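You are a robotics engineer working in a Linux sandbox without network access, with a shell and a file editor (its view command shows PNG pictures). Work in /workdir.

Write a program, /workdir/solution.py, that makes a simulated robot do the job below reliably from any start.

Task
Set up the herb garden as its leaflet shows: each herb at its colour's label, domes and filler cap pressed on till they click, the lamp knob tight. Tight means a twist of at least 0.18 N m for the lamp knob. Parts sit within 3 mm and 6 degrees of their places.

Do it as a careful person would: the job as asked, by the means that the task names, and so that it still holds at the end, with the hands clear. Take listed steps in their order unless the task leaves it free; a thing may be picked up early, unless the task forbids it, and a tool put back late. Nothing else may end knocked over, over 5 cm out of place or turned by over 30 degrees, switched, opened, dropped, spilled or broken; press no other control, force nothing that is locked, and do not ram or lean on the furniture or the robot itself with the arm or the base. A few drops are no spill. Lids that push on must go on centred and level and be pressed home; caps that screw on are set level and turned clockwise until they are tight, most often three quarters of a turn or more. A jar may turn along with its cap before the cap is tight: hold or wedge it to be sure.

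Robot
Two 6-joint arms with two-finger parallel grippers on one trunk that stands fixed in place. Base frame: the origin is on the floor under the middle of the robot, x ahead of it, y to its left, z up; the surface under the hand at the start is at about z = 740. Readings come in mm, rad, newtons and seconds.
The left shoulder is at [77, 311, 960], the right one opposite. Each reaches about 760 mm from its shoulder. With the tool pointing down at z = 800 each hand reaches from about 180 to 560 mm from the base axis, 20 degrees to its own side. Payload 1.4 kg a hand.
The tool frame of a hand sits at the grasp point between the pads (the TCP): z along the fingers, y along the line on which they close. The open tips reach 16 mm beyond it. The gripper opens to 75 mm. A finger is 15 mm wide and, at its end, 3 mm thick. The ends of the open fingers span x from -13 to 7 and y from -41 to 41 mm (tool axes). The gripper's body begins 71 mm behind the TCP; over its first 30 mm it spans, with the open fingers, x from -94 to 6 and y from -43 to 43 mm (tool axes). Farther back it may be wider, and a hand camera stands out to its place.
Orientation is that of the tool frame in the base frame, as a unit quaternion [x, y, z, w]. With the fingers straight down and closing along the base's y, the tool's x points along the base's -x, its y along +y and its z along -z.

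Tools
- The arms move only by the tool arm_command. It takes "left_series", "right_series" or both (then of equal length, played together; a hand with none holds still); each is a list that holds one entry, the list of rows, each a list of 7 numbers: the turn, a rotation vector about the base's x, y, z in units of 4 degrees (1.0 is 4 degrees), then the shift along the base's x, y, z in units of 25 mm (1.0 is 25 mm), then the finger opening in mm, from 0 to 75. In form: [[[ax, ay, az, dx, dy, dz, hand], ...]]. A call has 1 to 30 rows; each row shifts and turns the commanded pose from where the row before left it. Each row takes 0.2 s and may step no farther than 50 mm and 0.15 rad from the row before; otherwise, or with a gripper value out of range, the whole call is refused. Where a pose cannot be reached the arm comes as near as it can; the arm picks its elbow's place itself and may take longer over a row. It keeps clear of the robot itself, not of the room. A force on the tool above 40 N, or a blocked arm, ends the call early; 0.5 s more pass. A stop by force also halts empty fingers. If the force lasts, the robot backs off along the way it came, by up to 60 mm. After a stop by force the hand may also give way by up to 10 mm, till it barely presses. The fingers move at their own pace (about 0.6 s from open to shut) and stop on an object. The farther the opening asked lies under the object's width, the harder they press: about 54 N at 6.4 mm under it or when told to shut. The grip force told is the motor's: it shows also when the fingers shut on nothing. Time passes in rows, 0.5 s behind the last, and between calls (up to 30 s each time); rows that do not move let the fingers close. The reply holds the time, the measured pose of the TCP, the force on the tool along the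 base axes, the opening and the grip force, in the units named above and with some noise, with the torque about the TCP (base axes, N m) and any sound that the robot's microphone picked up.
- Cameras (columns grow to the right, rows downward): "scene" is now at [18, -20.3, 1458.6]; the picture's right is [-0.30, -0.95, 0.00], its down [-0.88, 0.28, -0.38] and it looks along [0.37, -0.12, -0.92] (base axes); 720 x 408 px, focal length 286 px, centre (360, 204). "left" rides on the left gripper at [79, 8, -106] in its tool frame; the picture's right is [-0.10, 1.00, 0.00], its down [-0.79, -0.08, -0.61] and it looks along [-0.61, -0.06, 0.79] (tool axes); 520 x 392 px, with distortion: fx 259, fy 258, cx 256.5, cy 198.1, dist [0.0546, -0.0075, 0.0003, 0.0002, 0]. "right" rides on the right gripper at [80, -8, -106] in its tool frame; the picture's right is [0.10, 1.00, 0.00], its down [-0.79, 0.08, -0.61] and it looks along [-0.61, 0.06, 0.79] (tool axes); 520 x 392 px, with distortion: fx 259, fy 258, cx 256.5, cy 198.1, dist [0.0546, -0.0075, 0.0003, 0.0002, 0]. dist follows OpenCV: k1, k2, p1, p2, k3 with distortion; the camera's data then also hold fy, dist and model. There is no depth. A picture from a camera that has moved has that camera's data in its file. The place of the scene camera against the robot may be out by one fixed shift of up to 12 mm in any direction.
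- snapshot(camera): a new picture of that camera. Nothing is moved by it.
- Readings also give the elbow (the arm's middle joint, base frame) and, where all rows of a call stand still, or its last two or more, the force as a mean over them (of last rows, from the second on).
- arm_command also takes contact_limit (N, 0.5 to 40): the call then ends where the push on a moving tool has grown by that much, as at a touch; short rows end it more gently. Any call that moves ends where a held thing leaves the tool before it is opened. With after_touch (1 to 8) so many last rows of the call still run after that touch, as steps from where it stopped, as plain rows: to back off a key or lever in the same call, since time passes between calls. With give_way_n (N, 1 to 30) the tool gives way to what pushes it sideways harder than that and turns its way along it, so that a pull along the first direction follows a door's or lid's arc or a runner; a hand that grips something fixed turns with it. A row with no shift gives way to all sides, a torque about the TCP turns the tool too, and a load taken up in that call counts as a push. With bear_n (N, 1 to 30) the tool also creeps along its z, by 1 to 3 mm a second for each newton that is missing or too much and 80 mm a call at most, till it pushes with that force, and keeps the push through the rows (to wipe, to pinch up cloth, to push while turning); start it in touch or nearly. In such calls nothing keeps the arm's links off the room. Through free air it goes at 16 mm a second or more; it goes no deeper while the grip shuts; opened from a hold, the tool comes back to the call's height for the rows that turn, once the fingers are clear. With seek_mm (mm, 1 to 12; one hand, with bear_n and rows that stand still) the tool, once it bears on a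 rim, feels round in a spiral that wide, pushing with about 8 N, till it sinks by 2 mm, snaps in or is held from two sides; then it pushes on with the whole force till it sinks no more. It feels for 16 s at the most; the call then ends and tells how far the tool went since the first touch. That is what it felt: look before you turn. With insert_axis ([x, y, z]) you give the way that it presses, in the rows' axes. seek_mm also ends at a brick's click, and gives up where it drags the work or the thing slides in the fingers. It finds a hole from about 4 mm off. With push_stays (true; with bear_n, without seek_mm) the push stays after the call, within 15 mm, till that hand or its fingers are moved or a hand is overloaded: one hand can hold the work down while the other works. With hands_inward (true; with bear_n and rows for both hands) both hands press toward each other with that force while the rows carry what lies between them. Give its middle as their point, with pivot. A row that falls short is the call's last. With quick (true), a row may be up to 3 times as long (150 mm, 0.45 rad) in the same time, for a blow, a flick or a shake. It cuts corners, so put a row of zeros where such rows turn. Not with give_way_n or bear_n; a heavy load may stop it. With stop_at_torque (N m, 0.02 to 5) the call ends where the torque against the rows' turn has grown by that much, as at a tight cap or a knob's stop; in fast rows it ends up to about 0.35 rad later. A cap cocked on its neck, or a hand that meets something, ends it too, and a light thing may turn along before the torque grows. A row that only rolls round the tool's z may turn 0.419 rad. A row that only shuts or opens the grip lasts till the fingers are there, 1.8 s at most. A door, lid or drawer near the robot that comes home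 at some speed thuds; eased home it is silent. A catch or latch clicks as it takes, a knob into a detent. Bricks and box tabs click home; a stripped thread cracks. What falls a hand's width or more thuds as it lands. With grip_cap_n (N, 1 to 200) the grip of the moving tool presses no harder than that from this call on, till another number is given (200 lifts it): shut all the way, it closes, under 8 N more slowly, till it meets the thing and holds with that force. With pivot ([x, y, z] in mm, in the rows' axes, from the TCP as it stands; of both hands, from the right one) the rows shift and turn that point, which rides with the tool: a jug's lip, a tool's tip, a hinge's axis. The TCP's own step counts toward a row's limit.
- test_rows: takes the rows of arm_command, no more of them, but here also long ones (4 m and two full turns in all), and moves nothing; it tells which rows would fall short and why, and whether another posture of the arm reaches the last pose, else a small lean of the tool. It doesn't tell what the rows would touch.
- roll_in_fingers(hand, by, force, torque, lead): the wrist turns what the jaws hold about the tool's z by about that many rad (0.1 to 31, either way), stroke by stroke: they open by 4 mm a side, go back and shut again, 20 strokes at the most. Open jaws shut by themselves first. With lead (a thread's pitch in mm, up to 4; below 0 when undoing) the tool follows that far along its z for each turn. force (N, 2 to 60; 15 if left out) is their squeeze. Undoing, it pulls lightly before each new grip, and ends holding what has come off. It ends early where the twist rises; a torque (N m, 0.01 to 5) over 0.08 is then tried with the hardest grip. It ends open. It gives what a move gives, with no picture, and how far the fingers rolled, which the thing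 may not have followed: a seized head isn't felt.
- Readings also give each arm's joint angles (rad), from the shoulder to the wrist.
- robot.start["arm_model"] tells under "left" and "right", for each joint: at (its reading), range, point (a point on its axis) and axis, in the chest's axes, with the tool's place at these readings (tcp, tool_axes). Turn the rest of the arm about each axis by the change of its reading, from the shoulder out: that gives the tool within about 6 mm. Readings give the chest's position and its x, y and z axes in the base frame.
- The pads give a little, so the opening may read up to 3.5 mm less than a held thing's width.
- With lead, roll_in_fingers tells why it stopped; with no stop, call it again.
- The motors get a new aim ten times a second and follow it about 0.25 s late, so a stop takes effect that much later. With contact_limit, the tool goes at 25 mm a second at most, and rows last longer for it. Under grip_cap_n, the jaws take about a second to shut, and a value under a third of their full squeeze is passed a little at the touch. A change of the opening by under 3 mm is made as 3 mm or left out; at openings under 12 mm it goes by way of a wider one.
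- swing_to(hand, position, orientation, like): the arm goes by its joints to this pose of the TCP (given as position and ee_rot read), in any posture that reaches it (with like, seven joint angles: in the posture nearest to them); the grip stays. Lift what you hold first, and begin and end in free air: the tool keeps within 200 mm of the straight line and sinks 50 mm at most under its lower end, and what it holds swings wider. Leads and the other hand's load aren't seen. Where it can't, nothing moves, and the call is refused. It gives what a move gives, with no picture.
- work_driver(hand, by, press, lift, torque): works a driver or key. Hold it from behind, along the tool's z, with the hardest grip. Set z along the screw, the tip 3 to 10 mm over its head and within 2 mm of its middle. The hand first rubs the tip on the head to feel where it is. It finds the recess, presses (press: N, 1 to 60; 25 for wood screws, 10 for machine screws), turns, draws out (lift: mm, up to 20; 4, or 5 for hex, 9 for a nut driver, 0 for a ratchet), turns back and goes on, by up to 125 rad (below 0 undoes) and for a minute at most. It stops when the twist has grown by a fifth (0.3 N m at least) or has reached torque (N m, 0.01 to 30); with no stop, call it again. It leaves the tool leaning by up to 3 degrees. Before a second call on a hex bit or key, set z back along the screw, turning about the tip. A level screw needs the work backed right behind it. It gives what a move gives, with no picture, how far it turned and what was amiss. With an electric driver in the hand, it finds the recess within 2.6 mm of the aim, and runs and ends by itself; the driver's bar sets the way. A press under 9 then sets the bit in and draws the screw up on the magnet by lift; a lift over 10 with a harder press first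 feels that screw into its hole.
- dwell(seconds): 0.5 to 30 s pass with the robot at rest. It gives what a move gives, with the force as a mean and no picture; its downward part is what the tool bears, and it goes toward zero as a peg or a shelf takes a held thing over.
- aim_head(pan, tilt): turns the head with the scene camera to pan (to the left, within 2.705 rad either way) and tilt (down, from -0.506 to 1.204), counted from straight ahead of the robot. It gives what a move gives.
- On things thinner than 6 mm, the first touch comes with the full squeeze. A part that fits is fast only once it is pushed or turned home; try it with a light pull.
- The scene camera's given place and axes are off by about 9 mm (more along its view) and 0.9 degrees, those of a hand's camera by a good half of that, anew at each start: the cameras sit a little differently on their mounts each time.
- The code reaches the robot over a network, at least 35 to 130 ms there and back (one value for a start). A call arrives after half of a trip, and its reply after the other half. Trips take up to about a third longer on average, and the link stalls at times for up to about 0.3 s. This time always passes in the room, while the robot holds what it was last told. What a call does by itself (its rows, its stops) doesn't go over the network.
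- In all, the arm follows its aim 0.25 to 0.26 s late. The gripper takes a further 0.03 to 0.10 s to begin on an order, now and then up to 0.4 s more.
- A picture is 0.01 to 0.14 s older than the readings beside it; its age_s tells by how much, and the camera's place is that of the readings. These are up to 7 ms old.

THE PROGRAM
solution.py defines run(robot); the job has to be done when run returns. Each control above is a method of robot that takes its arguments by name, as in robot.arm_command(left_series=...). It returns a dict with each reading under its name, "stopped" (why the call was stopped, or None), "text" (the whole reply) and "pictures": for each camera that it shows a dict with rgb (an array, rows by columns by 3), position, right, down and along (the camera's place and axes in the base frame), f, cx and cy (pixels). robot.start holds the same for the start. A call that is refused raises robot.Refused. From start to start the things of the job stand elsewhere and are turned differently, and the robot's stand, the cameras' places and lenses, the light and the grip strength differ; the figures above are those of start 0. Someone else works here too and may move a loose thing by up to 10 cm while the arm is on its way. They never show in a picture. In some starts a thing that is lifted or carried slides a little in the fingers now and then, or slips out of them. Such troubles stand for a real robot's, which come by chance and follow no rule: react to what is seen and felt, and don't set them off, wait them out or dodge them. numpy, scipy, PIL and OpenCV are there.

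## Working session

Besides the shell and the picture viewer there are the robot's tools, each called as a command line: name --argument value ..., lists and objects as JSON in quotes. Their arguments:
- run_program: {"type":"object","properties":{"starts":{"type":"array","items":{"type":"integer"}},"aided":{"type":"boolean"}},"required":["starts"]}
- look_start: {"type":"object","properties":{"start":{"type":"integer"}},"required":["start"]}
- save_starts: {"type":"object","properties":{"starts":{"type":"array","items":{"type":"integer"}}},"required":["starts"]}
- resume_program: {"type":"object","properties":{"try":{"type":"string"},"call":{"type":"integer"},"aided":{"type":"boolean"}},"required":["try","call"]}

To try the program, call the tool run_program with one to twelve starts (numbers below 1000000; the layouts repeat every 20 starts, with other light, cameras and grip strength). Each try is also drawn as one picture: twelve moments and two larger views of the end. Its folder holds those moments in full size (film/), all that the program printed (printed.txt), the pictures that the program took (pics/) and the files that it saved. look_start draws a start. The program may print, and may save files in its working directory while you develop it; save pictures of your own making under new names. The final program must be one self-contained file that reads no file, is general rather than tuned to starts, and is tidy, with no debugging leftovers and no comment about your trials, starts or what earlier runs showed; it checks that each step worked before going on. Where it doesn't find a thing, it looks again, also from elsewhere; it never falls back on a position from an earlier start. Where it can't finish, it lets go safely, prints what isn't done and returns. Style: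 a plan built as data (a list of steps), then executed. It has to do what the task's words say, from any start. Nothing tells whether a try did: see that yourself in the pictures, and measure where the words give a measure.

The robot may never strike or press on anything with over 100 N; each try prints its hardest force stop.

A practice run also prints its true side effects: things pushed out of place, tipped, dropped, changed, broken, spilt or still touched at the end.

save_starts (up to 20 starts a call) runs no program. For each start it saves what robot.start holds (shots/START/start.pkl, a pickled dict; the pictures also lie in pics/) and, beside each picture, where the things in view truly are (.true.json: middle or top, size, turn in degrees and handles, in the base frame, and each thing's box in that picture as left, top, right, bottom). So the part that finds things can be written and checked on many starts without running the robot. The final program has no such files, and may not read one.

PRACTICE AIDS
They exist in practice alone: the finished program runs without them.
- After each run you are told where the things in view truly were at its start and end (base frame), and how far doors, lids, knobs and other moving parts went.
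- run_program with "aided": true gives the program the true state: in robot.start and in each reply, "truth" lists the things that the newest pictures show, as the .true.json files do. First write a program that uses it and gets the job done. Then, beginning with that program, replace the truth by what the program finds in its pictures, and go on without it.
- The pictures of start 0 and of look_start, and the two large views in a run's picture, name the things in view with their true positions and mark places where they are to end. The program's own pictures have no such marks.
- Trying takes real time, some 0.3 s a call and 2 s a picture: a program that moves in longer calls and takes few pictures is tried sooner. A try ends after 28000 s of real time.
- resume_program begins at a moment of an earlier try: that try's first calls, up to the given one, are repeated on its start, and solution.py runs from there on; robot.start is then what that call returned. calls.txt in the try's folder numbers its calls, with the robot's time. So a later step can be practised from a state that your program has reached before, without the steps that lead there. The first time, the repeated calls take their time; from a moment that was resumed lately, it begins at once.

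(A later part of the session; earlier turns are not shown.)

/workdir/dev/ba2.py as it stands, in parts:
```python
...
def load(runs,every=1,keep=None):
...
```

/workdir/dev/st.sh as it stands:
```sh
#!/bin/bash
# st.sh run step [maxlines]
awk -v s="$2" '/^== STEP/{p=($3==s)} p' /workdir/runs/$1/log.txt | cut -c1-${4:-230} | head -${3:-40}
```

View /workdir/pics/m1.png

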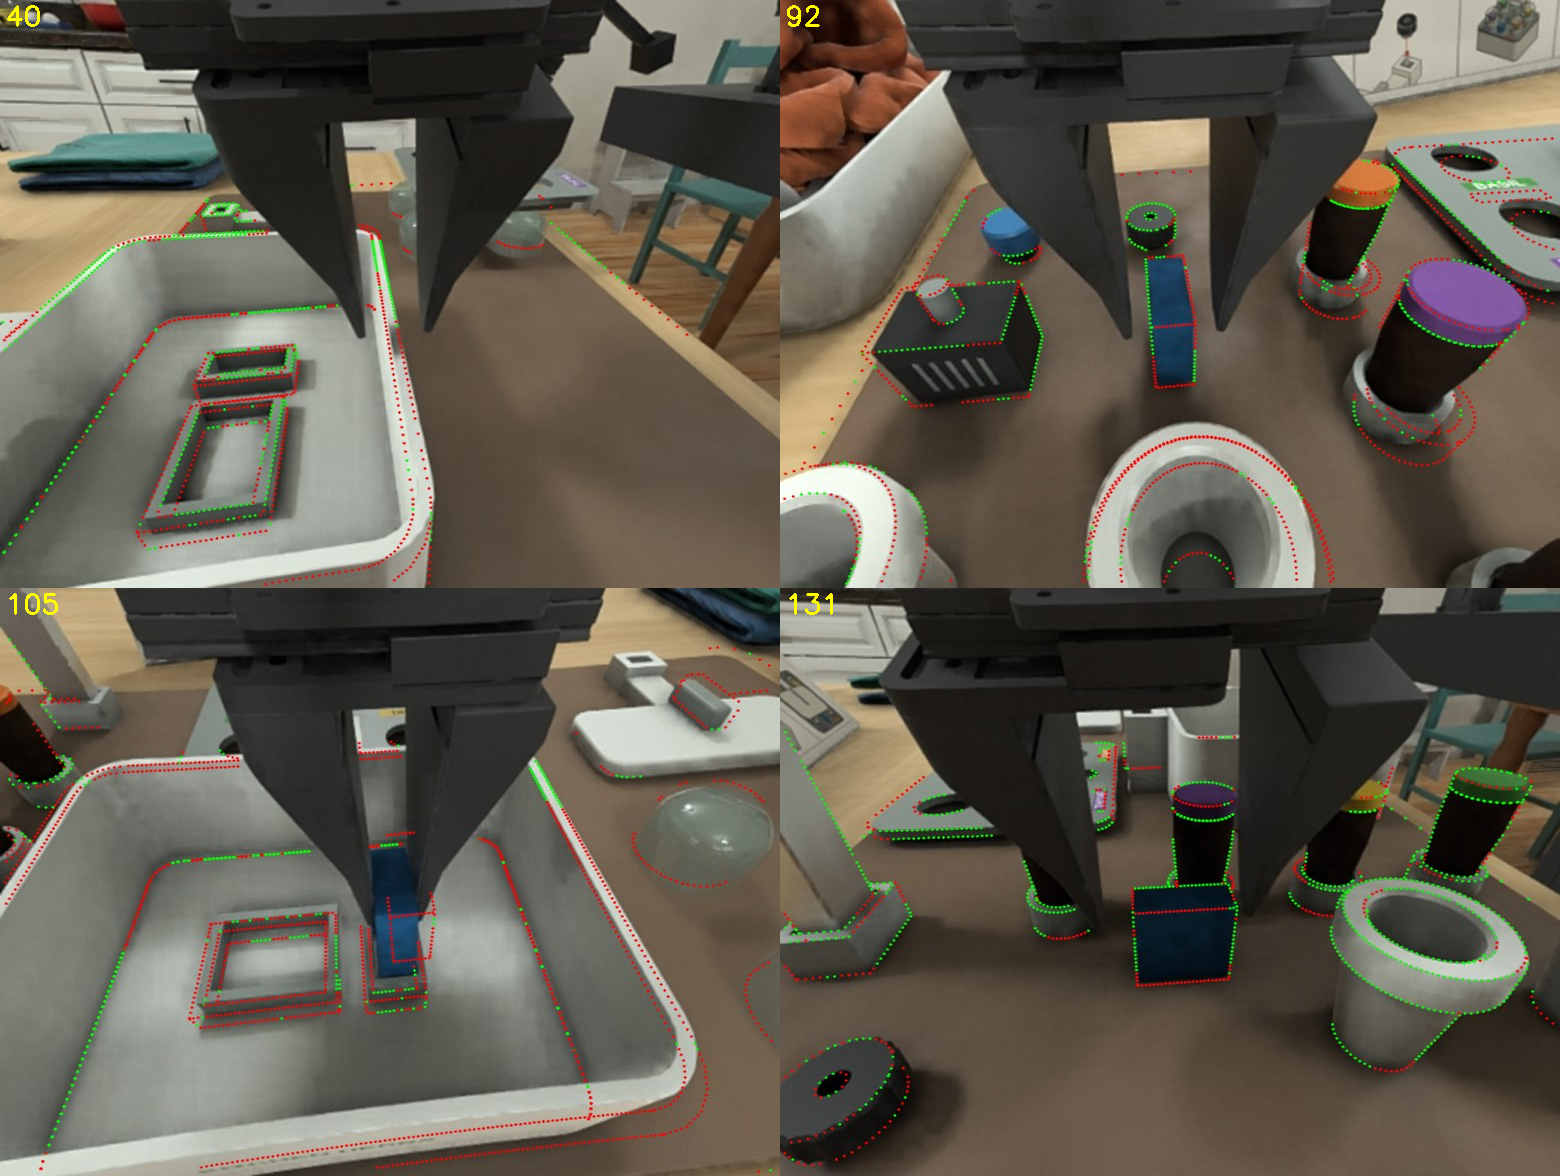

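View /workdir/pics/m.png

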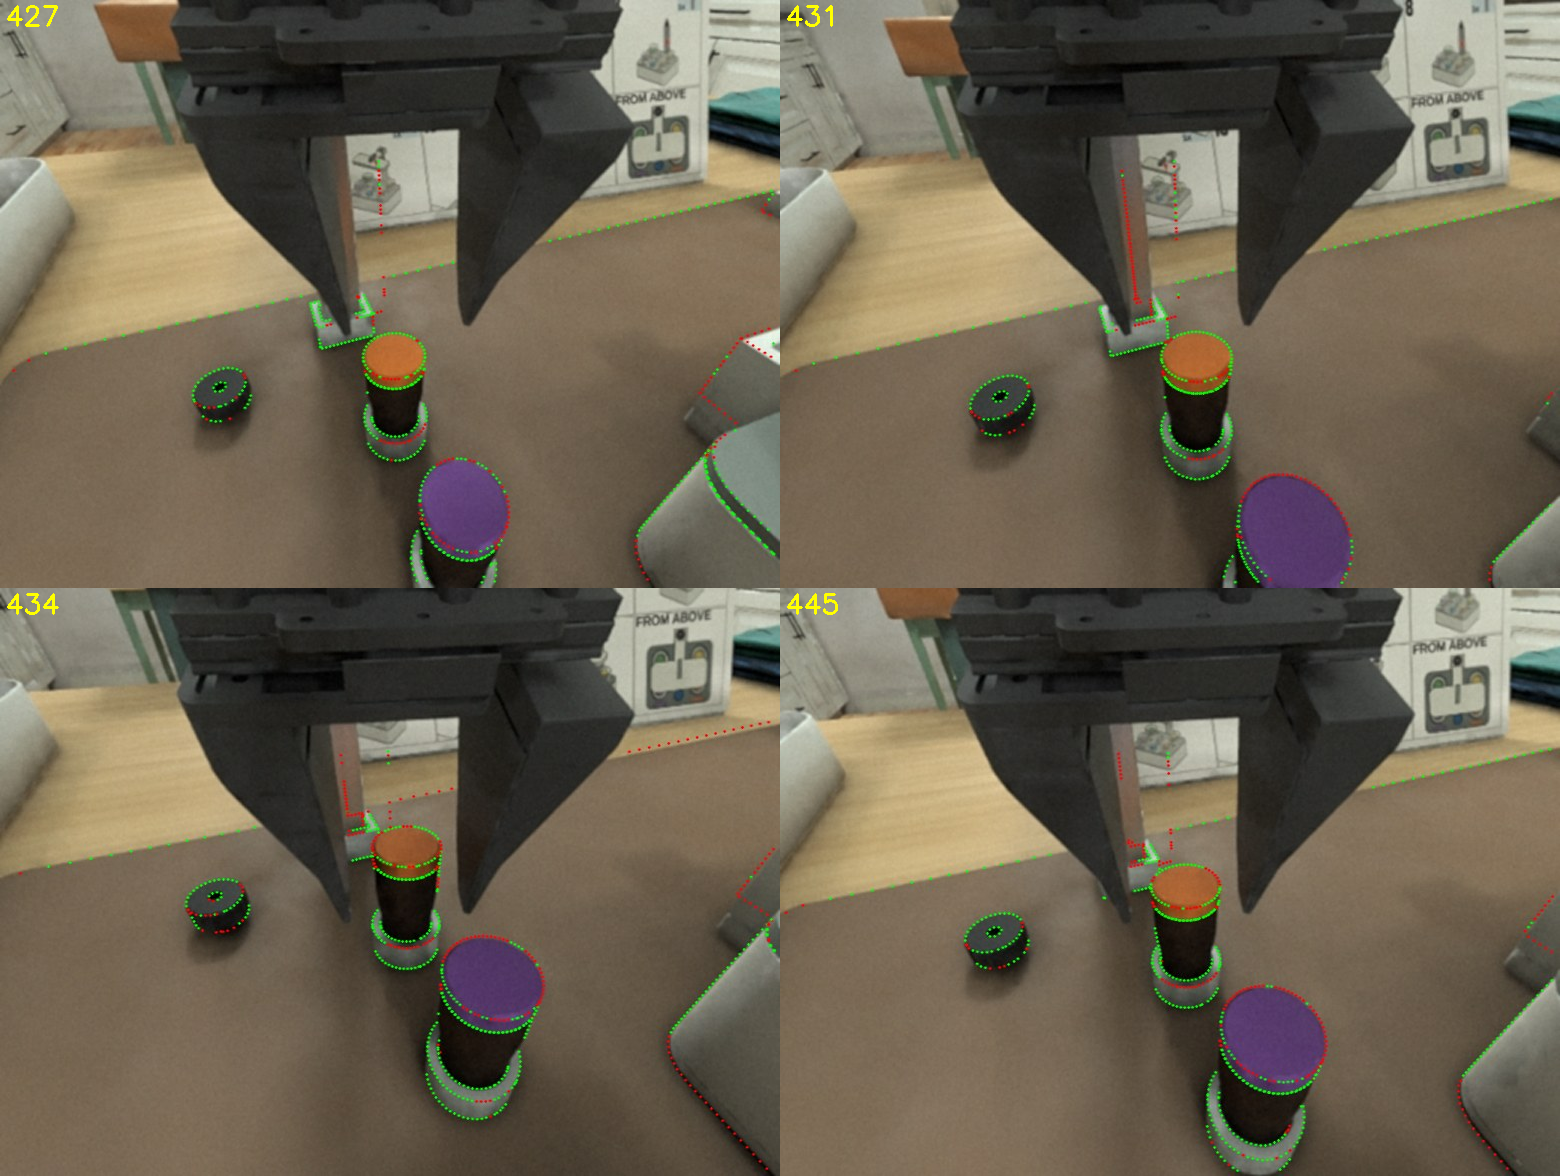

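```bash
cd /workdir; grep -B3 -A4 "left the tool" runs/024_start{17,19}/log.txt | grep -v "P .*left the tool" | cut -c15-210; grep -h SOUND runs/024_start*/log.txt | cut -d' ' -f5- | sed 's/[0-9.]\+/N/g' | sort | uniq -c | sort -rn | head; dev/st.sh 024_start15 4 16 200;  dev/st.sh 024_start15 10 16 200
```

```text
17/log.txt-267 366s take l tcp[365 195 804] fix[0.7 1.2 -0.3 -0.1 0 0.2] w57.0 | basket 0.89/240 d[0 0.1 0] E:bas[1.2 0.8 -0.2]
17/log.txt-269 367s take l tcp[363 193 806] fix[-0.3 0.1 -0.2 0 0.1 0] w57.0 | basket 0.96/235 d[0 0 0] E:bas[1.2 0.8 -0.2]
17/log.txt-271 370s take l tcp[363 192 806] fix[0.1 0.2 -0.1 0.1 -0.1 -0] w39.2 | basket 0.93/201 d[0.1 0.2 0] E:bas[1 1 -0.2]
17/log.txt-275 378s put_down<clear_hands l tcp[497 59 882] fix[-1.9 -3 0.1 0.1 0.4 -0.2] w0.0 | basket 0.00/198 rel[100.4 96.9 76.6][-1.9 -2.6 0] E:bas[60.6 -23.1 83.4]
17/log.txt-277 384s put_down<clear_hands l tcp[499 62 811] fix[-0.3 0 -1 -0.1 0.1 -0.1] w0.0 | basket 0.00/198 rel[99.4 101.1 5][-0.3 -0.1 -0] E:bas[60.6 -19.6 11.8]
17/log.txt-279 386s put_down<clear_hands l tcp[499 62 810] fix[0.1 1.1 -0.3 0 0.1 0.1] w0.0 | basket 0.00/198 rel[98.7 101.5 4.5][-0.2 0.1 -0] E:bas[60 -19.3 11.3]
17/log.txt-283 390s put_down<clear_hands l tcp[498 63 818] fix[0.2 0.1 0 0.1 0 -0] w11.1 | basket 0.00/190 d[0 0 0] E:bas[61.4 -21.3 6.8]

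19/log.txt-135 196s take l tcp[508 266 779] fix[-0.1 0.8 -0.7 0 0 0.1] w56.4 | pump 0.89/181 d[0 0 -0] E:pum[0.2 0 0]
19/log.txt-137 197s take l tcp[508 266 783] fix[-0.1 0.1 -0.5 0 0.1 0] w56.4 | pump 0.86/179 d[0 0 -0] E:pum[0.2 0 0]
19/log.txt-139 199s take l tcp[510 266 785] fix[-0.2 -0.6 0.3 0.1 0 -0.1] w39.5 | pump 0.76/151 d[0 -0.5 0] E:pum[0.2 0.3 0]
19/log.txt-147 218s take l tcp[492 240 823] fix[0.5 2.7 0.4 0.1 -0.2 0.2] w55.6 | pump 0.90/146 d[0.2 -0.1 0.4] E:pum[0 0.5 -0]
19/log.txt-151 222s take l tcp[493 235 781] fix[0.1 0.7 0.2 0.1 0 0.1] w55.6 | pump 0.86/180 d[-0.1 -0.1 -0.1] E:pum[-0.1 0.4 -0]
19/log.txt-153 224s take l tcp[494 235 781] fix[0.5 -0.3 -0.2 0 -0.2 -0.1] w39.6 | pump 0.75/154 d[0.2 -0.3 -0] E:pum[0.1 0 -0]
19/log.txt-156 232s insert l tcp[394 -6 818] fix[1.6 4.6 -3 0.6 -0.6 -0.8] w39.6 | tank 0.79/1205 d[0.4 -2 0.4] | pump 0.74/144 rel[1.2 29.8 36.6][1 -0.3 -1.1] E:pum[-0.6 1.8 -0.4]
     42 heard: snap
      2 left hand out of reach, approached as far as the arm can: row N (row N: joint N at its end (N is at the shoulder); short by N mm and N rad)
== STEP 4 call 163 deck onto the tank
166 237s take r tcp[583 -44 814] fix[0.6 -1 0.7 -0.2 -0.2 -0.6] w25.5 | deck 0.98/630 d[-0.7 10.3 6.3] E:dec[-1 9.3 4]
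168 238s take r tcp[580 -34 808] fix[-0.6 -1.3 -0.2 -0.1 0.1 0.1] w25.5 | deck 0.98/710 d[0.4 -0.4 0.2] E:dec[-0.6 8.8 4]
171 241s take r tcp[580 -32 781] fix[-0.2 0.4 0.3 0 -0.1 -0.2] w25.5 | deck 0.96/738 d[-0.3 0.2 -0.2] E:dec[-0.9 9 4]
173 243s take r tcp[580 -32 777] fix[-0.2 0.3 -0.4 0 0 0] w9.5 | deck 0.94/687 d[-0.1 0.3 0.1] E:dec[-1 9.1 4]
176 250s insert r tcp[397 -35 844] fix[-0.8 4.6 -3.9 2.3 0.8 -4.5] w9.5 | tank 0.83/297 d[-0.5 0.7 -0] | deck 0.90/994 rel[-3.5 3.9 67.5][2.3 1.9 -4.2] E:dec[-2.6 13 -0.5]
179 253s insert r tcp[400 -38 838] fix[0.4 0.5 0.4 -0.1 -0.3 0.3] w9.5 | tank 0.80/286 d[0.6 0.4 0.2] | deck 0.89/999 rel[-1 -0.2 61.1][-0.2 0 -0] E:dec[-2 14 -0.9]
182 255s insert r tcp[399 -38 839] fix[-1.1 0.2 0.9 -0.1 0 0.1] w9.5 | tank 0.78/278 d[-0.2 0.8 0.1] | deck 0.89/1001 rel[-1.3 -0.6 62][-0.1 0.1 0.4] E:dec[-2.6 13.4 -0]
185 258s insert r tcp[402 -36 838] fix[-0.3 0.1 0 0.1 0 0.3] w9.5 | tank 0.80/249 d[0.1 0.8 0.1] | deck 0.88/1013 rel[2 0.9 61.2][0.4 -0.3 0.2] E:dec[-2.3 13.5 -0.8]
187 260s insert r tcp[402 -36 832] fix[0.6 -1.3 0.1 -0.1 -0.2 -0.3] w9.5 | tank 0.77/312 d[-0.3 1 -0.1] | deck 0.87/1013 rel[2.1 -0.5 55.4][0.1 -0.8 -0.3] E:dec[-2.6 13.3 0.4]
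190 263s insert r tcp[401 -34 837] fix[-0.7 1.2 0.1 0.2 -0.1 0.4] w9.5 | tank 0.75/271 d[0 1 0.2] | deck 0.88/1013 rel[0.7 0.7 60.5][0.3 -0.2 0.2] E:dec[-1.9 12.4 -0.5]
192 264s insert r tcp[402 -35 836] fix[0.6 -0.7 -0.8 0.1 -0.1 0.1] w9.5 | tank 0.80/267 d[0.1 0.8 0.1] | deck 0.88/1013 rel[2.1 -1.2 59.5][0 -0.3 0.1] E:dec[-2.5 12.3 -0.5]
195 266s insert r tcp[400 -36 836] fix[-0.2 -1.5 0.7 -0.1 0.2 -0.1] w9.5 | tank 0.75/290 d[-0.4 1.3 0] | deck 0.88/1012 rel[0.2 -4.1 59.7][-0.2 0.4 -0.2] E:dec[-2.4 11.7 -0.3]
197 268s insert r tcp[403 -34 832] fix[0.8 -1.2 -0.1 0.2 -0.3 -0] w9.5 | tank 0.89/301 d[-0.5 1.1 0] | deck 0.87/1014 rel[4.2 -2.4 55][0.4 -0.5 -0.2] E:dec[-3.3 10.4 -1]
199 270s insert r tcp[402 -32 832] fix[-1.4 -1.3 0.3 -0.1 0.2 -0.1] w9.5 | tank 0.87/310 d[-0.7 0.1 -0] | deck 0.88/1014 rel[3.4 -0.6 55.4][0.5 -0.7 -0.3] E:dec[-3.9 10.4 0.4]
201 272s insert r tcp[402 -31 832] fix[-0.1 -1.6 0.8 0.3 0.3 -0.1] w9.5 | tank 0.91/305 d[-0.2 0.5 -0.2] | deck 0.82/1014 rel[3.5 -0.4 55][0.7 -0.2 -0.2] E:dec[-4.8 9 1]
== STEP 10 call 410 herb at its label
413 554s take r tcp[399 122 839] fix[-4.5 -3.7 0.8 0.1 0.7 0.3] w40.5 | dill 0.77/93 d[0.7 0 0] E:dil[-10.7 10.3 -0]
416 557s take r tcp[406 127 809] fix[0.9 0.1 -2 0.2 -0.2 0.1] w40.5 | dill 0.78/114 d[1.1 -0.4 0] E:dil[-9.6 9.8 -0]
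418 560s take r tcp[405 125 804] fix[-0.2 -0.1 0.2 0 -0.1 0] w24.5 | dill 0.74/84 d[0.9 0.2 0] E:dil[-9.3 9.5 -0]
421 567s insert r tcp[429 -74 903] fix[1.1 5.7 1.6 0.5 -0.2 0.4] w24.5 | tank 0.86/778 d[-1.5 1.1 -0] | dill 0.71/89 rel[40.6 -45.6 99.4][0.5 -0.4 -0] E:dil[-6.9 10.5 -1.6]
424 570s insert r tcp[425 -81 881] fix[0.3 0.4 1.2 0 -0.2 -0.1] w24.5 | tank 0.83/849 d[0.2 0.3 -0.1] | dill 0.57/89 SLID[-1.7 1.5 -0.7 -1.5 -2.5 0.5] rel[37.5 -50.8 78.5][2.1 -2.3 -0] E:dil[-6.7 11.7
426 572s insert r tcp[427 -82 879] fix[1.1 -1.7 -0.6 -0.1 0 -0.3] w24.5 | tank 0.83/875 d[0 -0.1 0] | dill 0.72/105 rel[37.5 -54 76.4][0.1 -0.1 -0] E:dil[-6.5 11.4 -0.6]
428 573s insert r tcp[427 -81 879] fix[0.4 -0.9 0.3 0 -0.1 -0] w24.5 | tank 0.85/879 d[-0.1 -0.2 0] | dill 0.76/105 rel[37 -53.1 75.9][0.1 -0.1 -0] E:dil[-7.2 12.1 -0.1]
430 575s insert r tcp[426 -81 869] fix[-0.2 0.1 0 -0.1 0.1 -0] w24.5 | tank 0.83/922 d[0 0.3 0] | dill 0.65/105 rel[36.4 -52.5 66.6][0 0 -0] E:dil[-6.6 12 -0.4]
432 578s insert r tcp[426 -79 837] fix[-0.4 0.6 0.6 0 0 -0.1] w24.5 | tank 0.77/857 d[0 0.5 -0.1] | dill 0.74/77 rel[36.7 -51.6 34.2][0.1 -0.2 -0] E:dil[-7.5 12.3 0.2]
434 580s insert r tcp[426 -79 837] fix[0 0 0.1 0 0 -0.1] w24.5 | tank 0.77/864 d[-0.1 0.3 -0] | dill 0.73/78 rel[36.8 -51.6 34.1][0 -0.3 0] E:dil[-7.6 12.7 0.1]
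438 584s seated r tcp[428 -79 856] fix[0 -0.5 -1 0.1 0 0.2] w35.7 | tank 0.78/904 d[0.1 -0.5 0.2] | dill 0.44/92 rel[36.8 -51 33.3][0 -0.8 0] E:dil[-7.6 11.9 4.3]
P  placed dill 0.44 92 [-1.  -0.7  4.6] 0.8
P herb at its label: the dill is not in its place
442 603s take l tcp[533 125 841] fix[-2.3 4.8 2.6 -1.2 1.1 4.9] w42.2 | dill 0.03/49 d[0.2 0.1 -0] E:dil[100.5 207.7 -29]
P herb at its label: the dill is gone
```

```bash
cd /workdir; dev/st.sh 024_start4 15 22 200;  dev/st.sh 024_start2 16 16 220; dev/st.sh 024_start14 4 9 200; head -8 runs/024_start1/log.txt | cut -c1-200
```

```text
== STEP 15 call 456 dome pressed on
458 638s take r tcp[368 -222 818] fix[3.7 -2 1.1 0.1 -0.6 -0.1] w63.2 | dome 0.70/71 d[-2.3 -0.1 0] E:dom[7.9 -3.5 -0.1]
462 642s take r tcp[366 -222 776] fix[0.3 -1.3 -0.1 -0.9 -1.3 -0.7] w63.2 | dome 0.74/78 d[-0.5 0.1 0] E:dom[7.4 -3.4 -0.1]
464 643s take r tcp[363 -220 777] fix[-0.3 0.8 0.1 0.7 1.1 0.6] w63.2 | dome 0.85/66 d[-0.8 -0.5 0] E:dom[6.6 -3.9 -0.1]
466 646s take r tcp[364 -220 777] fix[0.8 -0.3 0.1 0 0.1 0.3] w46.0 | dome 0.87/55 d[-0.8 -0.3 0] E:dom[6.8 -4.1 -0.1]
469 654s insert r tcp[427 12 876] fix[-6 2.4 -3.6 -0.2 1.1 -0.4] w46.8 | tank 0.64/593 d[-0.3 0.5 0.3] | dome 0.39/18 rel[28.1 54.5 99][1.5 -0.9 -0] E:dom[1.7 -0.9 -0.1]
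472 656s insert r tcp[433 12 848] fix[-2.2 2.6 0.4 0.2 -0.3 0.1] w47.2 | tank 0.56/618 d[-0.7 0.1 -0.1] | dome 0.35/20 rel[34.3 53.7 71.2][0.1 -0.3 -0] E:dom[1.5 -0.1 -0.9]
475 658s insert r tcp[434 9 848] fix[0 -0.4 -1.1 -0.1 0 -0.1] w47.2 | tank 0.56/613 d[-0.3 0.1 -0.1] | dome 0.25/20 rel[35 51.2 71.7][-0.2 0.2 -0] E:dom[1.2 -0.5 -0.4]
478 661s insert r tcp[434 9 851] fix[-0.2 0.7 0.4 0.1 -0.2 -0.1] w47.2 | tank 0.58/596 d[-0.2 0.1 -0.1] | dome 0.25/20 rel[35.8 51.2 74][-0.1 0 0] E:dom[0.9 -0.5 -0.1]
480 663s insert r tcp[434 9 846] fix[0.9 -0.9 0.1 -0.1 0 -0] w47.2 | tank 0.56/616 d[0 -0.1 0.1] | dome 0.30/20 rel[35.7 51.3 69.5][0 0 0] E:dom[0.7 -0.5 -0.6]
482 664s insert r tcp[435 10 843] fix[0 -0.1 0.4 0 -0.1 -0] w47.2 | tank 0.55/622 d[-0.1 0 -0] | dome 0.20/20 rel[36.1 51.9 66.9][0.2 -0.1 -0] E:dom[1 0.1 -0.2]
486 669s seated r tcp[434 9 874] fix[-1.1 0.2 -0.2 -0.1 0.2 -0] w58.4 | tank 0.70/500 d[0.5 0.1 -0.1] | dome 0.97/31 rel[35.7 51.3 68.1][-0.4 0 0] E:dom[1.2 -0.3 1]
P  placed dome 0.97 31 [0.1 0.8 2.3] 0.4
P dome pressed on: the right arm does not reach
490 680s take r tcp[455 -301 819] fix[10.3 -3.1 3.4 -0.4 -1.6 -0.2] w63.2 | dome 0.70/71 d[0.9 0.2 0] E:dom[10.2 0 -0.1]
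495 685s take r tcp[447 -299 775] fix[0.6 -0.3 -0.3 0.2 -0.1 0.3] w63.2 | dome 0.63/78 d[-0.1 -0.6 0] E:dom[10.1 -0.6 -0.1]
497 687s take r tcp[447 -299 776] fix[-0.5 -0.1 -0.6 0.1 0.3 0] w46.0 | dome 0.68/57 d[-2 0 0] E:dom[8.1 -0.1 -0.1]
500 696s insert r tcp[425 11 889] fix[-8 2.3 -1.1 0.2 1.8 -0.2] w46.0 | tank 0.70/594 d[0.7 -0.3 0.3] | dome 1.00/19 rel[24.4 54.4 113.7][1.5 0.6 0] E:dom[1.5 -0.3 1.6]
503 700s insert r tcp[434 11 870] fix[-1.4 1.4 1.2 0.1 -0.2 0.3] w47.2 | tank 0.71/511 d[0.1 0 -0.2] | dome 0.83/18 rel[34.4 53.3 94.5][1 -0.9 -0] E:dom[1.4 0 1.4]
506 703s insert r tcp[435 11 870] fix[-0.6 0 0.6 0 0 0.2] w47.2 | tank 0.73/509 d[0 0 -0] | dome 0.89/18 rel[34.8 53.3 94.5][0.8 -0.5 0] E:dom[1.9 -0.9 1.4]
509 706s insert r tcp[435 11 870] fix[0.3 0.3 -0.3 0.1 0 0] w47.2 | tank 0.74/509 d[0.1 0 -0] | dome 0.56/18 rel[35.1 53.3 94.1][1 -0.7 0] E:dom[1.2 0 1]
P dome pressed on: the right hand does not get to the tank
== STEP 16 call 577 dome pressed on
579 773s take r tcp[356 -298 817] fix[-3.8 0.8 1.3 -0.1 0.8 0.1] w63.2 | dome 0.69/61 d[0.1 0.3 0] E:dom[-4.2 0.6 -0.1]
582 776s take r tcp[355 -300 779] fix[-1.1 -2.4 2.8 -1 -1 -0.3] w63.2 | dome 0.67/64 d[1.1 -0.4 0] E:dom[-3.1 0.1 -0.1]
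585 778s take r tcp[357 -298 777] fix[0.1 -0.7 1.1 -0.3 0 -0.1] w63.2 | dome 0.53/60 d[1.1 -0.9 0] E:dom[-2 -0.8 -0.1]
587 781s take r tcp[357 -299 778] fix[-0.3 0.3 0.4 0 0.4 0.1] w45.9 | dome 0.54/52 d[0.5 -0.6 0] E:dom[-1.6 -2.3 -0.1]
590 787s insert r tcp[374 -89 881] fix[5.7 1.9 -4 1.9 -0.1 0.3] w45.9 | tank 0.87/945 d[0.3 0.3 0.4] | dome 0.00/0 rel[-20.7 -50.6 102.3][2 -0.3 0] E:dom[3.1 1.4 -4.8]
593 791s insert r tcp[368 -88 853] fix[-0.8 0.3 -1.1 -0.1 0.2 0.1] w47.6 | tank 0.90/863 d[0 0.1 0] | dome 0.00/0 rel[-26.9 -50.8 74.9][0 0.3 -0] E:dom[3.2 1 -4.2]
596 793s insert r tcp[369 -89 855] fix[-0.4 0.9 0.4 0 0 0] w47.6 | tank 0.91/855 d[0 0.1 -0] | dome 0.00/0 rel[-26.3 -51.9 77][-0.1 -0.1 0] E:dom[2.6 2 -4.1]
598 795s insert r tcp[367 -89 847] fix[-0.2 0.3 0.5 0 -0.1 0.2] w47.6 | tank 0.89/862 d[0 0 0.1] | dome 0.00/0 rel[-27.8 -52.6 68.3][-0.2 0.1 -0] E:dom[3.2 1.3 -4.8]
600 797s insert r tcp[367 -89 846] fix[-0.1 0 0 0 0 0] w47.6 | tank 0.89/865 d[0 0 -0] | dome 0.00/0 rel[-28 -52.6 67.9][-0.2 0.2 -0] E:dom[3 1.2 -4.2]
604 801s seated r tcp[368 -89 877] fix[0.2 -1.4 -1 -0.1 0 -0.1] w58.5 | tank 0.90/836 d[0 -0.2 0] | dome 0.00/0 rel[-28.6 -52.3 67.7][-0.1 0.3 -0] E:dom[2.5 2.3 -0.4]
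P  placed dome 0.0 0 [2.1 1.5 1.9] 0.3
609 809s press r tcp[376 -88 872] fix[0.3 0.1 0.7 0.1 -0.1 -0] w0.0 | tank 0.90/841 d[0 -0.1 0]
P    pressed 8 [-1.5 -1.  11.9] [1.3 0.4 2.5] False
P    pressed 12 [-2.7 -0.6 14.7] [ 2.1 -0.1  2.5] False
P    pressed 16 [ 1.4  0.6 19.5] [0.8 0.5 1.5] False
== STEP 4 call 125 deck onto the tank
128 229s take r tcp[573 -31 816] fix[-2.3 -0.7 3 -0.1 -0.1 -0.3] w26.4 | deck 0.99/620 d[-0.3 0.1 -0.1] E:dec[0.9 -0.1 4]
133 234s take r tcp[572 -32 779] fix[-0.5 -0.3 0 -0.1 -0.1 -0.1] w26.4 | deck 0.97/709 d[-0.2 0 -0] E:dec[0.7 0 4]
136 236s take r tcp[574 -30 781] fix[-0.8 1.2 0.3 0 0.1 0.2] w26.4 | deck 0.97/711 d[0.4 0.1 0.1] E:dec[1.1 0.1 4]
138 238s take r tcp[574 -30 780] fix[0.1 -0.2 -0.3 0 0 0] w9.5 | deck 0.97/721 d[0 -0.1 0] E:dec[1.1 0 3]
141 244s insert r tcp[401 -38 853] fix[5.3 -2.2 0.2 -0.9 -0.8 -0.4] w9.5 | tank 0.00/2 d[0 0 0] | deck 0.90/975 rel[4 -0.8 73][-0.7 -0.2 -0.2] E:dec[0.9 1.4 3]
P deck onto the tank: the tank is gone
143 248s put_down<clear_hands r tcp[591 -23 874] fix[0.1 0 -3.6 2.6 1.6 -1.8] w9.5 | deck 0.84/985 rel[196.1 9.6 94.3][5.1 -2.5 -1.9] E:dec[36.7 11.4 46.2]
146 256s put_down<clear_hands r tcp[579 -37 779] fix[-2.9 -2.6 -3 -3.7 1 0.4] w9.5 | deck 0.31/715 SLID[1.1 0 -0.7 0.2 2.8 0.1] rel[179 -9 -1.5][-4 4.6 -0.2] E:dec[3.6 -4 -2.6]
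== STEP 0 call 0 find the parts
survey level 749.3169288866522 [ 3.2 -2.3  0.3] [array([492.5, -43.1, 749.3])]
== STEP 1 call 24 draw the tank within reach
26 50s take<make_room r tcp[390 -41 808] fix[0 0 0 0 0 0] w26.2 | deck 0.00/0 d[0 0 0] E:dec[-12.4 -28.4 4]
P draw the tank within reach: the deck is gone
30 65s take<make_room r tcp[403 -16 813] fix[0.6 -5.9 -1.5 -0.7 0.1 -1] w26.2 | deck 0.98/588 d[0.1 0.1 0] E:dec[-2.4 0.6 4]
33 68s take r tcp[402 -12 782] fix[0.2 0.5 0.9 0.1 -0.2 -0.1] w26.2 | deck 0.98/944 d[-0.2 0.1 -0] E:dec[-2.5 0.7 4]
35 69s take r tcp[399 -13 779] fix[-1 0.8 -0.4 -0.1 0.1 0.3] w26.2 | deck 0.98/981 d[0.1 0 0] E:dec[-2.4 0.7 4]
```

```bash
cd /workdir/dev; cat vis.py | head -30; cat > t30.py <<'E'
import sys,glob,pickle,numpy as np
np.set_printoptions(precision=1,suppress=True,linewidth=200)
for run in sorted(glob.glob('/workdir/runs/%s_start*'%sys.argv[1])):
    last={}; held=set()
    for f in sorted(glob.glob(run+'/looks/*.pkl'),key=lambda f:int(f[-8:-4])):
        raw,S,side,truth=pickle.load(open(f,'rb'))
        H={S['things'][a['held']][0] for a in S['arms'] if a['held'] is not None}
        if not last: print(run[-11:],[k for k in truth[0]] if run.endswith('t1') else '')
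        for e in truth or []:
            k=e['name']; c=np.array(e['centre'],float); key=(k,e.get('id'))
            L=last.setdefault(k,[])
            if not L or min(np.linalg.norm(c-p) for p in L)>4:
                w=k.split(); mine=any(h in k for h in H|held)
                if L and not mine and S['n']>24: print('   ',f[-8:-4],k,c,'nearest earlier',min(L,key=lambda p:np.linalg.norm(c-p)))
                L.append(c)
        if H: held=H
E
python t30.py 024 2>&1 | cut -c1-150 | head -70
```

```text
import sys; sys.path[:0]=['/workdir/src']
from d_sight import *
import pickle,time
np.set_printoptions(precision=2,suppress=True,linewidth=170)
TRUE={'deck':[(393,-40)],'tank':[(558.2,-40)],'pump':[(510,265)],'filter':[(510,191)],'cap':[(582,265)],'knob':[(582,191)],'mast':[(617,125)],'stand':[(617,125)],'lamp':[(537.4,-280)],'basket':[(x,y) for x in (362,434) for y in (191,265)],'dome':[(x,y) for x in (360,442) for y in (-215,-297)],**{n:[(x,118)] for x,n in zip((357,417,477,537),HERBS)},'holder':[(x,118) for x in (357,417,477,537)]}
def layout(): return [Thing(n,pose((x,y,749))) for n,v in TRUE.items() for x,y in v]
def screens(T,w): return [Thing('f',T@pose((0,s*w/2,0)),SCREENS[s]) for s in (1,-1)]+[Thing('b',T,BODY)]
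def draw(o,sc=2,flip=True):
    im=cv2.resize(o.picture.rgb[:,:,::-1],None,fx=sc,fy=sc,interpolation=cv2.INTER_CUBIC)
    if len(o.rows):
        px=o.lines()[1]; off,w=o.measure(2)[2:]
        for p,a,b in zip(px,off,w): cv2.circle(im,tuple(np.round(((p+0.5)*sc-0.5)*8).astype(int).tolist()),int(4*sc),(0,255,0) if b>0 and abs(a)<0.8 else (0,0,255),-1,cv2.LINE_AA,3)
    return im[::-1,::-1].copy() if flip else im
def grid(ims,cols):
    ims=list(ims); h=max(i.shape[0] for i in ims); w=max(i.shape[1] for i in ims)
    ims=[np.pad(i,((0,h-i.shape[0]),(0,w-i.shape[1]),(0,0))) for i in ims]
    while len(ims)%cols: ims.append(np.zeros_like(ims[0]))
    return np.vstack([np.hstack(ims[i:i+cols]) for i in range(0,len(ims),cols)])
/024_start1 ['name', 'centre', 'size', 'yaw', 'tilt', 'foot_top_z']
    0026 grow deck [403. -11. 763.] nearest earlier [393. -40. 763.]
    0774 grow lamp [425. -37. 908.] nearest earlier [428. -35. 910.]
    0866 grow deck [414. -36. 814.] nearest earlier [396. -36. 817.]
    0866 grow basket [387.  16. 798.] nearest earlier [367.  16. 800.]
    0866 basil plug [450.  17. 806.] nearest earlier [430.  16. 806.]
    0866 grow basket [451. -88. 798.] nearest earlier [431. -87. 798.]
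    0866 dill plug [451. -88. 806.] nearest earlier [431. -89. 807.]
    0866 grow basket [389. -88. 798.] nearest earlier [369. -88. 798.]
    0866 thyme plug [388.  16. 806.] nearest earlier [369.  16. 806.]
    0866 grow basket [450.  17. 798.] nearest earlier [431.  17. 798.]
    0866 chive plug [389. -88. 806.] nearest earlier [368. -87. 808.]
    0866 lamp mast [498. -36. 845.] nearest earlier [480. -35. 845.]
    0866 grow lamp [445. -36. 910.] nearest earlier [428. -35. 910.]
    0866 filler cap [370. -36. 814.] nearest earlier [353. -37. 822.]
    0866 grow dome [450.  17. 833.] nearest earlier [430.  16. 834.]
    0866 grow dome [389. -88. 833.] nearest earlier [374. -85. 839.]
    0866 grow dome [451. -88. 833.] nearest earlier [432. -88. 833.]
    0866 grow dome [387.  16. 833.] nearest earlier [368.  16. 834.]
    0868 grow deck [438. -36. 814.] nearest earlier [414. -36. 814.]
    0868 grow basket [411.  16. 798.] nearest earlier [431.  17. 798.]
    0868 basil plug [473.  17. 806.] nearest earlier [450.  17. 806.]
    0868 grow basket [475. -88. 798.] nearest earlier [451. -88. 798.]
    0868 dill plug [475. -88. 806.] nearest earlier [451. -88. 806.]
    0868 grow basket [413. -88. 798.] nearest earlier [431. -87. 798.]
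    0868 thyme plug [411.  16. 806.] nearest earlier [388.  16. 806.]
    0868 grow basket [473.  17. 798.] nearest earlier [450.  17. 798.]
    0868 chive plug [413. -88. 806.] nearest earlier [389. -88. 806.]
    0868 lamp mast [522. -35. 845.] nearest earlier [498. -36. 845.]
    0868 grow lamp [469. -36. 910.] nearest earlier [445. -36. 910.]
    0868 filler cap [394. -36. 814.] nearest earlier [370. -36. 814.]
    0868 grow dome [473.  17. 833.] nearest earlier [450.  17. 833.]
    0868 grow dome [413. -88. 833.] nearest earlier [432. -88. 833.]
    0868 grow dome [475. -88. 833.] nearest earlier [451. -88. 833.]
    0868 grow dome [411.  16. 833.] nearest earlier [427.  18. 841.]
    0870 grow deck [470. -38. 814.] nearest earlier [438. -36. 814.]
    0870 grow basket [443.  13. 798.] nearest earlier [450.  17. 798.]
    0870 basil plug [505.  15. 806.] nearest earlier [473.  17. 806.]
    0870 grow basket [508. -90. 798.] nearest earlier [475. -88. 798.]
    0870 dill plug [508. -90. 806.] nearest earlier [475. -88. 806.]
    0870 grow basket [446. -90. 798.] nearest earlier [451. -88. 798.]
    0870 thyme plug [443.  13. 806.] nearest earlier [411.  16. 806.]
    0870 grow basket [505.  15. 798.] nearest earlier [473.  17. 798.]
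    0870 chive plug [446. -90. 806.] nearest earlier [413. -88. 806.]
    0870 lamp mast [554. -37. 845.] nearest earlier [522. -35. 845.]
    0870 grow lamp [501. -38. 910.] nearest earlier [469. -36. 910.]
    0870 filler cap [426. -39. 814.] nearest earlier [394. -36. 814.]
    0870 grow dome [505.  15. 833.] nearest earlier [473.  17. 833.]
    0870 grow dome [446. -90. 833.] nearest earlier [451. -88. 833.]
    0870 grow dome [508. -90. 833.] nearest earlier [475. -88. 833.]
    0870 grow dome [443.  13. 833.] nearest earlier [450.  17. 833.]
    0872 grow deck [505. -39. 814.] nearest earlier [470. -38. 814.]
    0872 grow basket [477.  13. 798.] nearest earlier [473.  17. 798.]
    0872 basil plug [539.  14. 806.] nearest earlier [505.  15. 806.]
    0872 grow basket [542. -90. 798.] nearest earlier [508. -90. 798.]
    0872 dill plug [542. -91. 806.] nearest earlier [508. -90. 806.]
    0872 grow basket [480. -91. 798.] nearest earlier [475. -88. 798.]
    0872 thyme plug [478.  13. 806.] nearest earlier [443.  13. 806.]
    0872 grow basket [539.  14. 798.] nearest earlier [505.  15. 798.]
    0872 chive plug [480. -91. 806.] nearest earlier [446. -90. 806.]
    0872 lamp mast [589. -37. 845.] nearest earlier [554. -37. 845.]
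    0872 grow lamp [536. -38. 910.] nearest earlier [501. -38. 910.]
    0872 filler cap [461. -40. 814.] nearest earlier [426. -39. 814.]
    0872 grow dome [539.  14. 833.] nearest earlier [505.  15. 833.]
    0872 grow dome [480. -91. 833.] nearest earlier [475. -88. 833.]
    0872 grow dome [542. -90. 833.] nearest earlier [508. -90. 833.]
    0872 grow dome [477.  13. 833.] nearest earlier [473.  17. 833.]
    0874 grow deck [523. -39. 814.] nearest earlier [505. -39. 814.]
    0874 grow basket [494.  11. 798.] nearest earlier [505.  15. 798.]
    0874 basil plug [557.  14. 806.] nearest earlier [539.  14. 806.]
```

```bash
cd /workdir/dev; sed -i "s/if L and not mine and S\['n'\]>24/if L and not mine and S['n']>24 and not any(t[2] is not None for t in S['things'] if t[0] in k)/" t30.py; python t30.py 024 2>&1 | cut -c1-110 | head -40; cd ..; grep -h "survey level" runs/024*/log.txt | cut -c1-100; dev/st.sh 024_start15 1 40 170 | cut -d' ' -f1,3- | sed -n '2p;5,30p'
```

```text
/024_start1 ['name', 'centre', 'size', 'yaw', 'tilt', 'foot_top_z']
    0026 grow deck [403. -11. 763.] nearest earlier [393. -40. 763.]
024_start13 
    0444 grow dome [ 440. -215.  767.] nearest earlier [ 360. -215.  767.]
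    0444 grow dome [ 440. -297.  767.] nearest earlier [ 360. -297.  767.]
    0600 lamp mast [625. 125. 833.] nearest earlier [617. 125. 833.]
024_start14 
    0438 lamp mast [626. 125. 833.] nearest earlier [617. 125. 833.]
    0446 grow dome [ 440. -215.  767.] nearest earlier [ 360. -215.  767.]
    0446 grow dome [ 440. -297.  767.] nearest earlier [ 360. -297.  767.]
024_start15 
    0274 grow dome [ 440. -215.  767.] nearest earlier [ 360. -215.  767.]
    0440 grow dome [ 440. -297.  767.] nearest earlier [ 360. -297.  767.]
    0456 chive plug [ 443. -102.  865.] nearest earlier [537. 118. 777.]
    0465 chive plug [ 445. -100.  862.] nearest earlier [ 443. -102.  865.]
    0467 chive plug [413. 130. 797.] nearest earlier [537. 118. 777.]
    0469 chive plug [413. 127. 791.] nearest earlier [413. 130. 797.]
    0471 chive plug [411. 123. 791.] nearest earlier [413. 127. 791.]
    0475 chive plug [449. 118. 761.] nearest earlier [413. 127. 791.]
024_start16 
    0135 grow deck [ 582. -100.  763.] nearest earlier [578. -36. 766.]
024_start17 
    0167 filler cap [532. 230. 759.] nearest earlier [582. 265. 759.]
    0285 grow dome [ 440. -215.  767.] nearest earlier [ 360. -215.  767.]
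024_start18 
    0393 grow dome [ 440. -215.  767.] nearest earlier [ 360. -215.  767.]
    0393 grow dome [ 440. -297.  767.] nearest earlier [ 360. -297.  767.]
024_start19 
    0145 water pump [495. 234. 771.] nearest earlier [510. 265. 771.]
    0458 grow dome [ 440. -215.  767.] nearest earlier [ 360. -215.  767.]
    0458 grow dome [ 440. -297.  767.] nearest earlier [ 360. -297.  767.]
/024_start2 
    0431 lamp mast [622. 124. 833.] nearest earlier [617. 125. 833.]
    0439 grow dome [ 440. -215.  767.] nearest earlier [ 360. -215.  767.]
    0439 grow dome [ 440. -297.  767.] nearest earlier [ 360. -297.  767.]
/024_start3 
    0319 grow dome [ 440. -215.  767.] nearest earlier [ 360. -215.  767.]
    0319 grow dome [ 440. -297.  767.] nearest earlier [ 360. -297.  767.]
    0371 lamp mast [626. 124. 833.] nearest earlier [617. 125. 833.]
/024_start4 
survey level 749.3169288866522 [ 3.2 -2.3  0.3] [array([492.5, -43.1, 749.3])]
survey level 748.0418367757079 [ 2.3 -2.5 -1. ] [array([493.8, -42.7, 748. ])]
survey level 749.3356874057399 [2.1 3.1 0.3] [array([494.2, -37. , 749.3])]
survey level 747.2714878726293 [ 3.1  0.9 -1.7] [array([493.9, -39.3, 747.3])]
survey level 748.9568211943716 [ 2.7 -1.  -0. ] [array([493.9, -41.4, 749. ])]
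survey level 747.4253723033949 [ 3.6  0.3 -1.6] [array([493.7, -40.2, 747.4])]
survey level 746.4847429605202 [-0.5  1.4 -2.5] [array([494. , -37.8, 746.5])]
survey level 749.1959113314608 [1.3 1.1 0.2] [array([481.6, -38.9, 749.2])]
survey level 747.9765024709274 [ 2.9 -1.3 -1. ] [array([493. , -41.9, 748. ])]
survey level 747.8335746281408 [ 2.9 -1.7 -1.2] [array([493.5, -42.6, 747.8])]
survey level 748.1519627513168 [-0.4 -1.9 -0.8] [array([494.6, -40.8, 748.2])]
survey level 749.0351920935547 [ 0.8 -3.   0. ] [array([493.9, -42.6, 749. ])]
26 take<make_room r tcp[392 -42 805] fix[0.7 -1.2 -3.7 0.8 0.3 -3.3] w25.8 | deck 0.98/762 d[0 0.2 -0.1] E:dec[-0.8 0.3 4]
37 take<draw_tank l tcp[493 -30 835] fix[-1.2 1.4 -0.9 0.2 -1.8 2.2] w20.1 | tank 0.76/873 d[-0.3 0.3 0.1]
42 take l tcp[491 -33 795] fix[-1.2 -0.2 -0.8 0.3 0 -0.3] w20.1 | tank 0.78/906 d[0.1 0.2 0]
44 take l tcp[492 -34 799] fix[-1.5 -0.8 -0.9 0.1 0.2 -0.2] w20.1 | tank 0.77/900 d[0 0.2 0]
46 take l tcp[495 -34 802] fix[0.6 0.1 0.8 -0.1 0 0.1] w20.1 | tank 0.75/910 d[0 0 -0]
48 take<draw_tank l tcp[494 -34 801] fix[-0.7 0.3 0.3 0.1 0 -0] w3.7 | tank 0.80/859 d[-0.4 0.2 0]
51 draw_tank<make_room l tcp[435 -32 800] fix[4.2 0.1 -1.7 -0.6 -0.2 0.9] w3.7 | tank 0.52/843 SLID[0.4 -0.3 0.1 0.4 0.4 -0.1] rel[0 0 0][0 0 -0]
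53 draw_tank<make_room l tcp[371 -32 800] fix[0.5 0.2 1.6 0.1 -0.4 -0.3] w3.7 | tank 0.53/836 SLID[-0.1 0.2 -0.2 -0.4 -0.5 -0.2] rel[0 0 0][0 0 -0]
55 draw_tank<make_room l tcp[339 -33 801] fix[-0.1 0.5 0.2 0.3 0 -0.1] w3.7 | tank 0.76/820 rel[0 0 0][0 0 -0]
57 draw_tank<make_room l tcp[338 -33 802] fix[-0.2 0.3 0.4 0.2 -0.1 -0.1] w3.7 | tank 0.76/820 rel[0 0 0][0 0 -0]
59 draw_tank<make_room l tcp[338 -33 802] fix[0 0.1 0.2 0.1 -0.1 0] w3.7 | tank 0.75/820 rel[0 0 0][0 0 -0]
61 draw_tank<make_room l tcp[337 -33 802] fix[-0.1 0 0.2 0.1 0 -0] w3.7 | tank 0.76/820 rel[0 0 0][0 0 0]
63 draw_tank<make_room l tcp[337 -33 802] fix[0.1 -0.1 0.4 0 -0.1 -0] w3.7 | tank 0.76/819 rel[0 0 0][0 0 0]
65 draw_tank<make_room l tcp[337 -33 802] fix[0.1 -0.1 0.3 0 0.1 -0] w3.7 | tank 0.76/819 rel[0 0 0][0 0 0]
69 draw_tank<make_room l tcp[341 -33 828] fix[-0.1 -0.1 -2.5 -0.9 0.4 0.2] w15.0 | tank 0.70/812 d[0.1 -0.6 -0.1]
73 put_down<make_room r tcp[577 -21 836] fix[-0.6 11.4 -3 0.1 0.4 7.2] w9.5 | deck 0.83/1015 rel[174.1 13 58.6][0.2 1.1 7.2] E:dec[-0.5 11 1.6]
75 put_down<make_room r tcp[578 -33 777] fix[0 0 0 0 0 0] w9.5 | deck 0.00/0 rel[175.6 0.3 0.2][-0.1 0.5 0.2] E:dec[-0.1 8.5 0.2]
77 put_down<make_room r tcp[582 -33 780] fix[0 0 0 0 0 0] w9.5 | deck 0.00/0 rel[178.9 0.2 3.3][0.1 -0.1 0] E:dec[1.1 8.3 1.3]
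81 put_down<make_room r tcp[584 -32 802] fix[0 -0.9 1.5 0.1 0 -0.4] w20.4 | deck 0.97/691 d[0 -0.3 0.1] E:dec[0.7 8.4 4]
```

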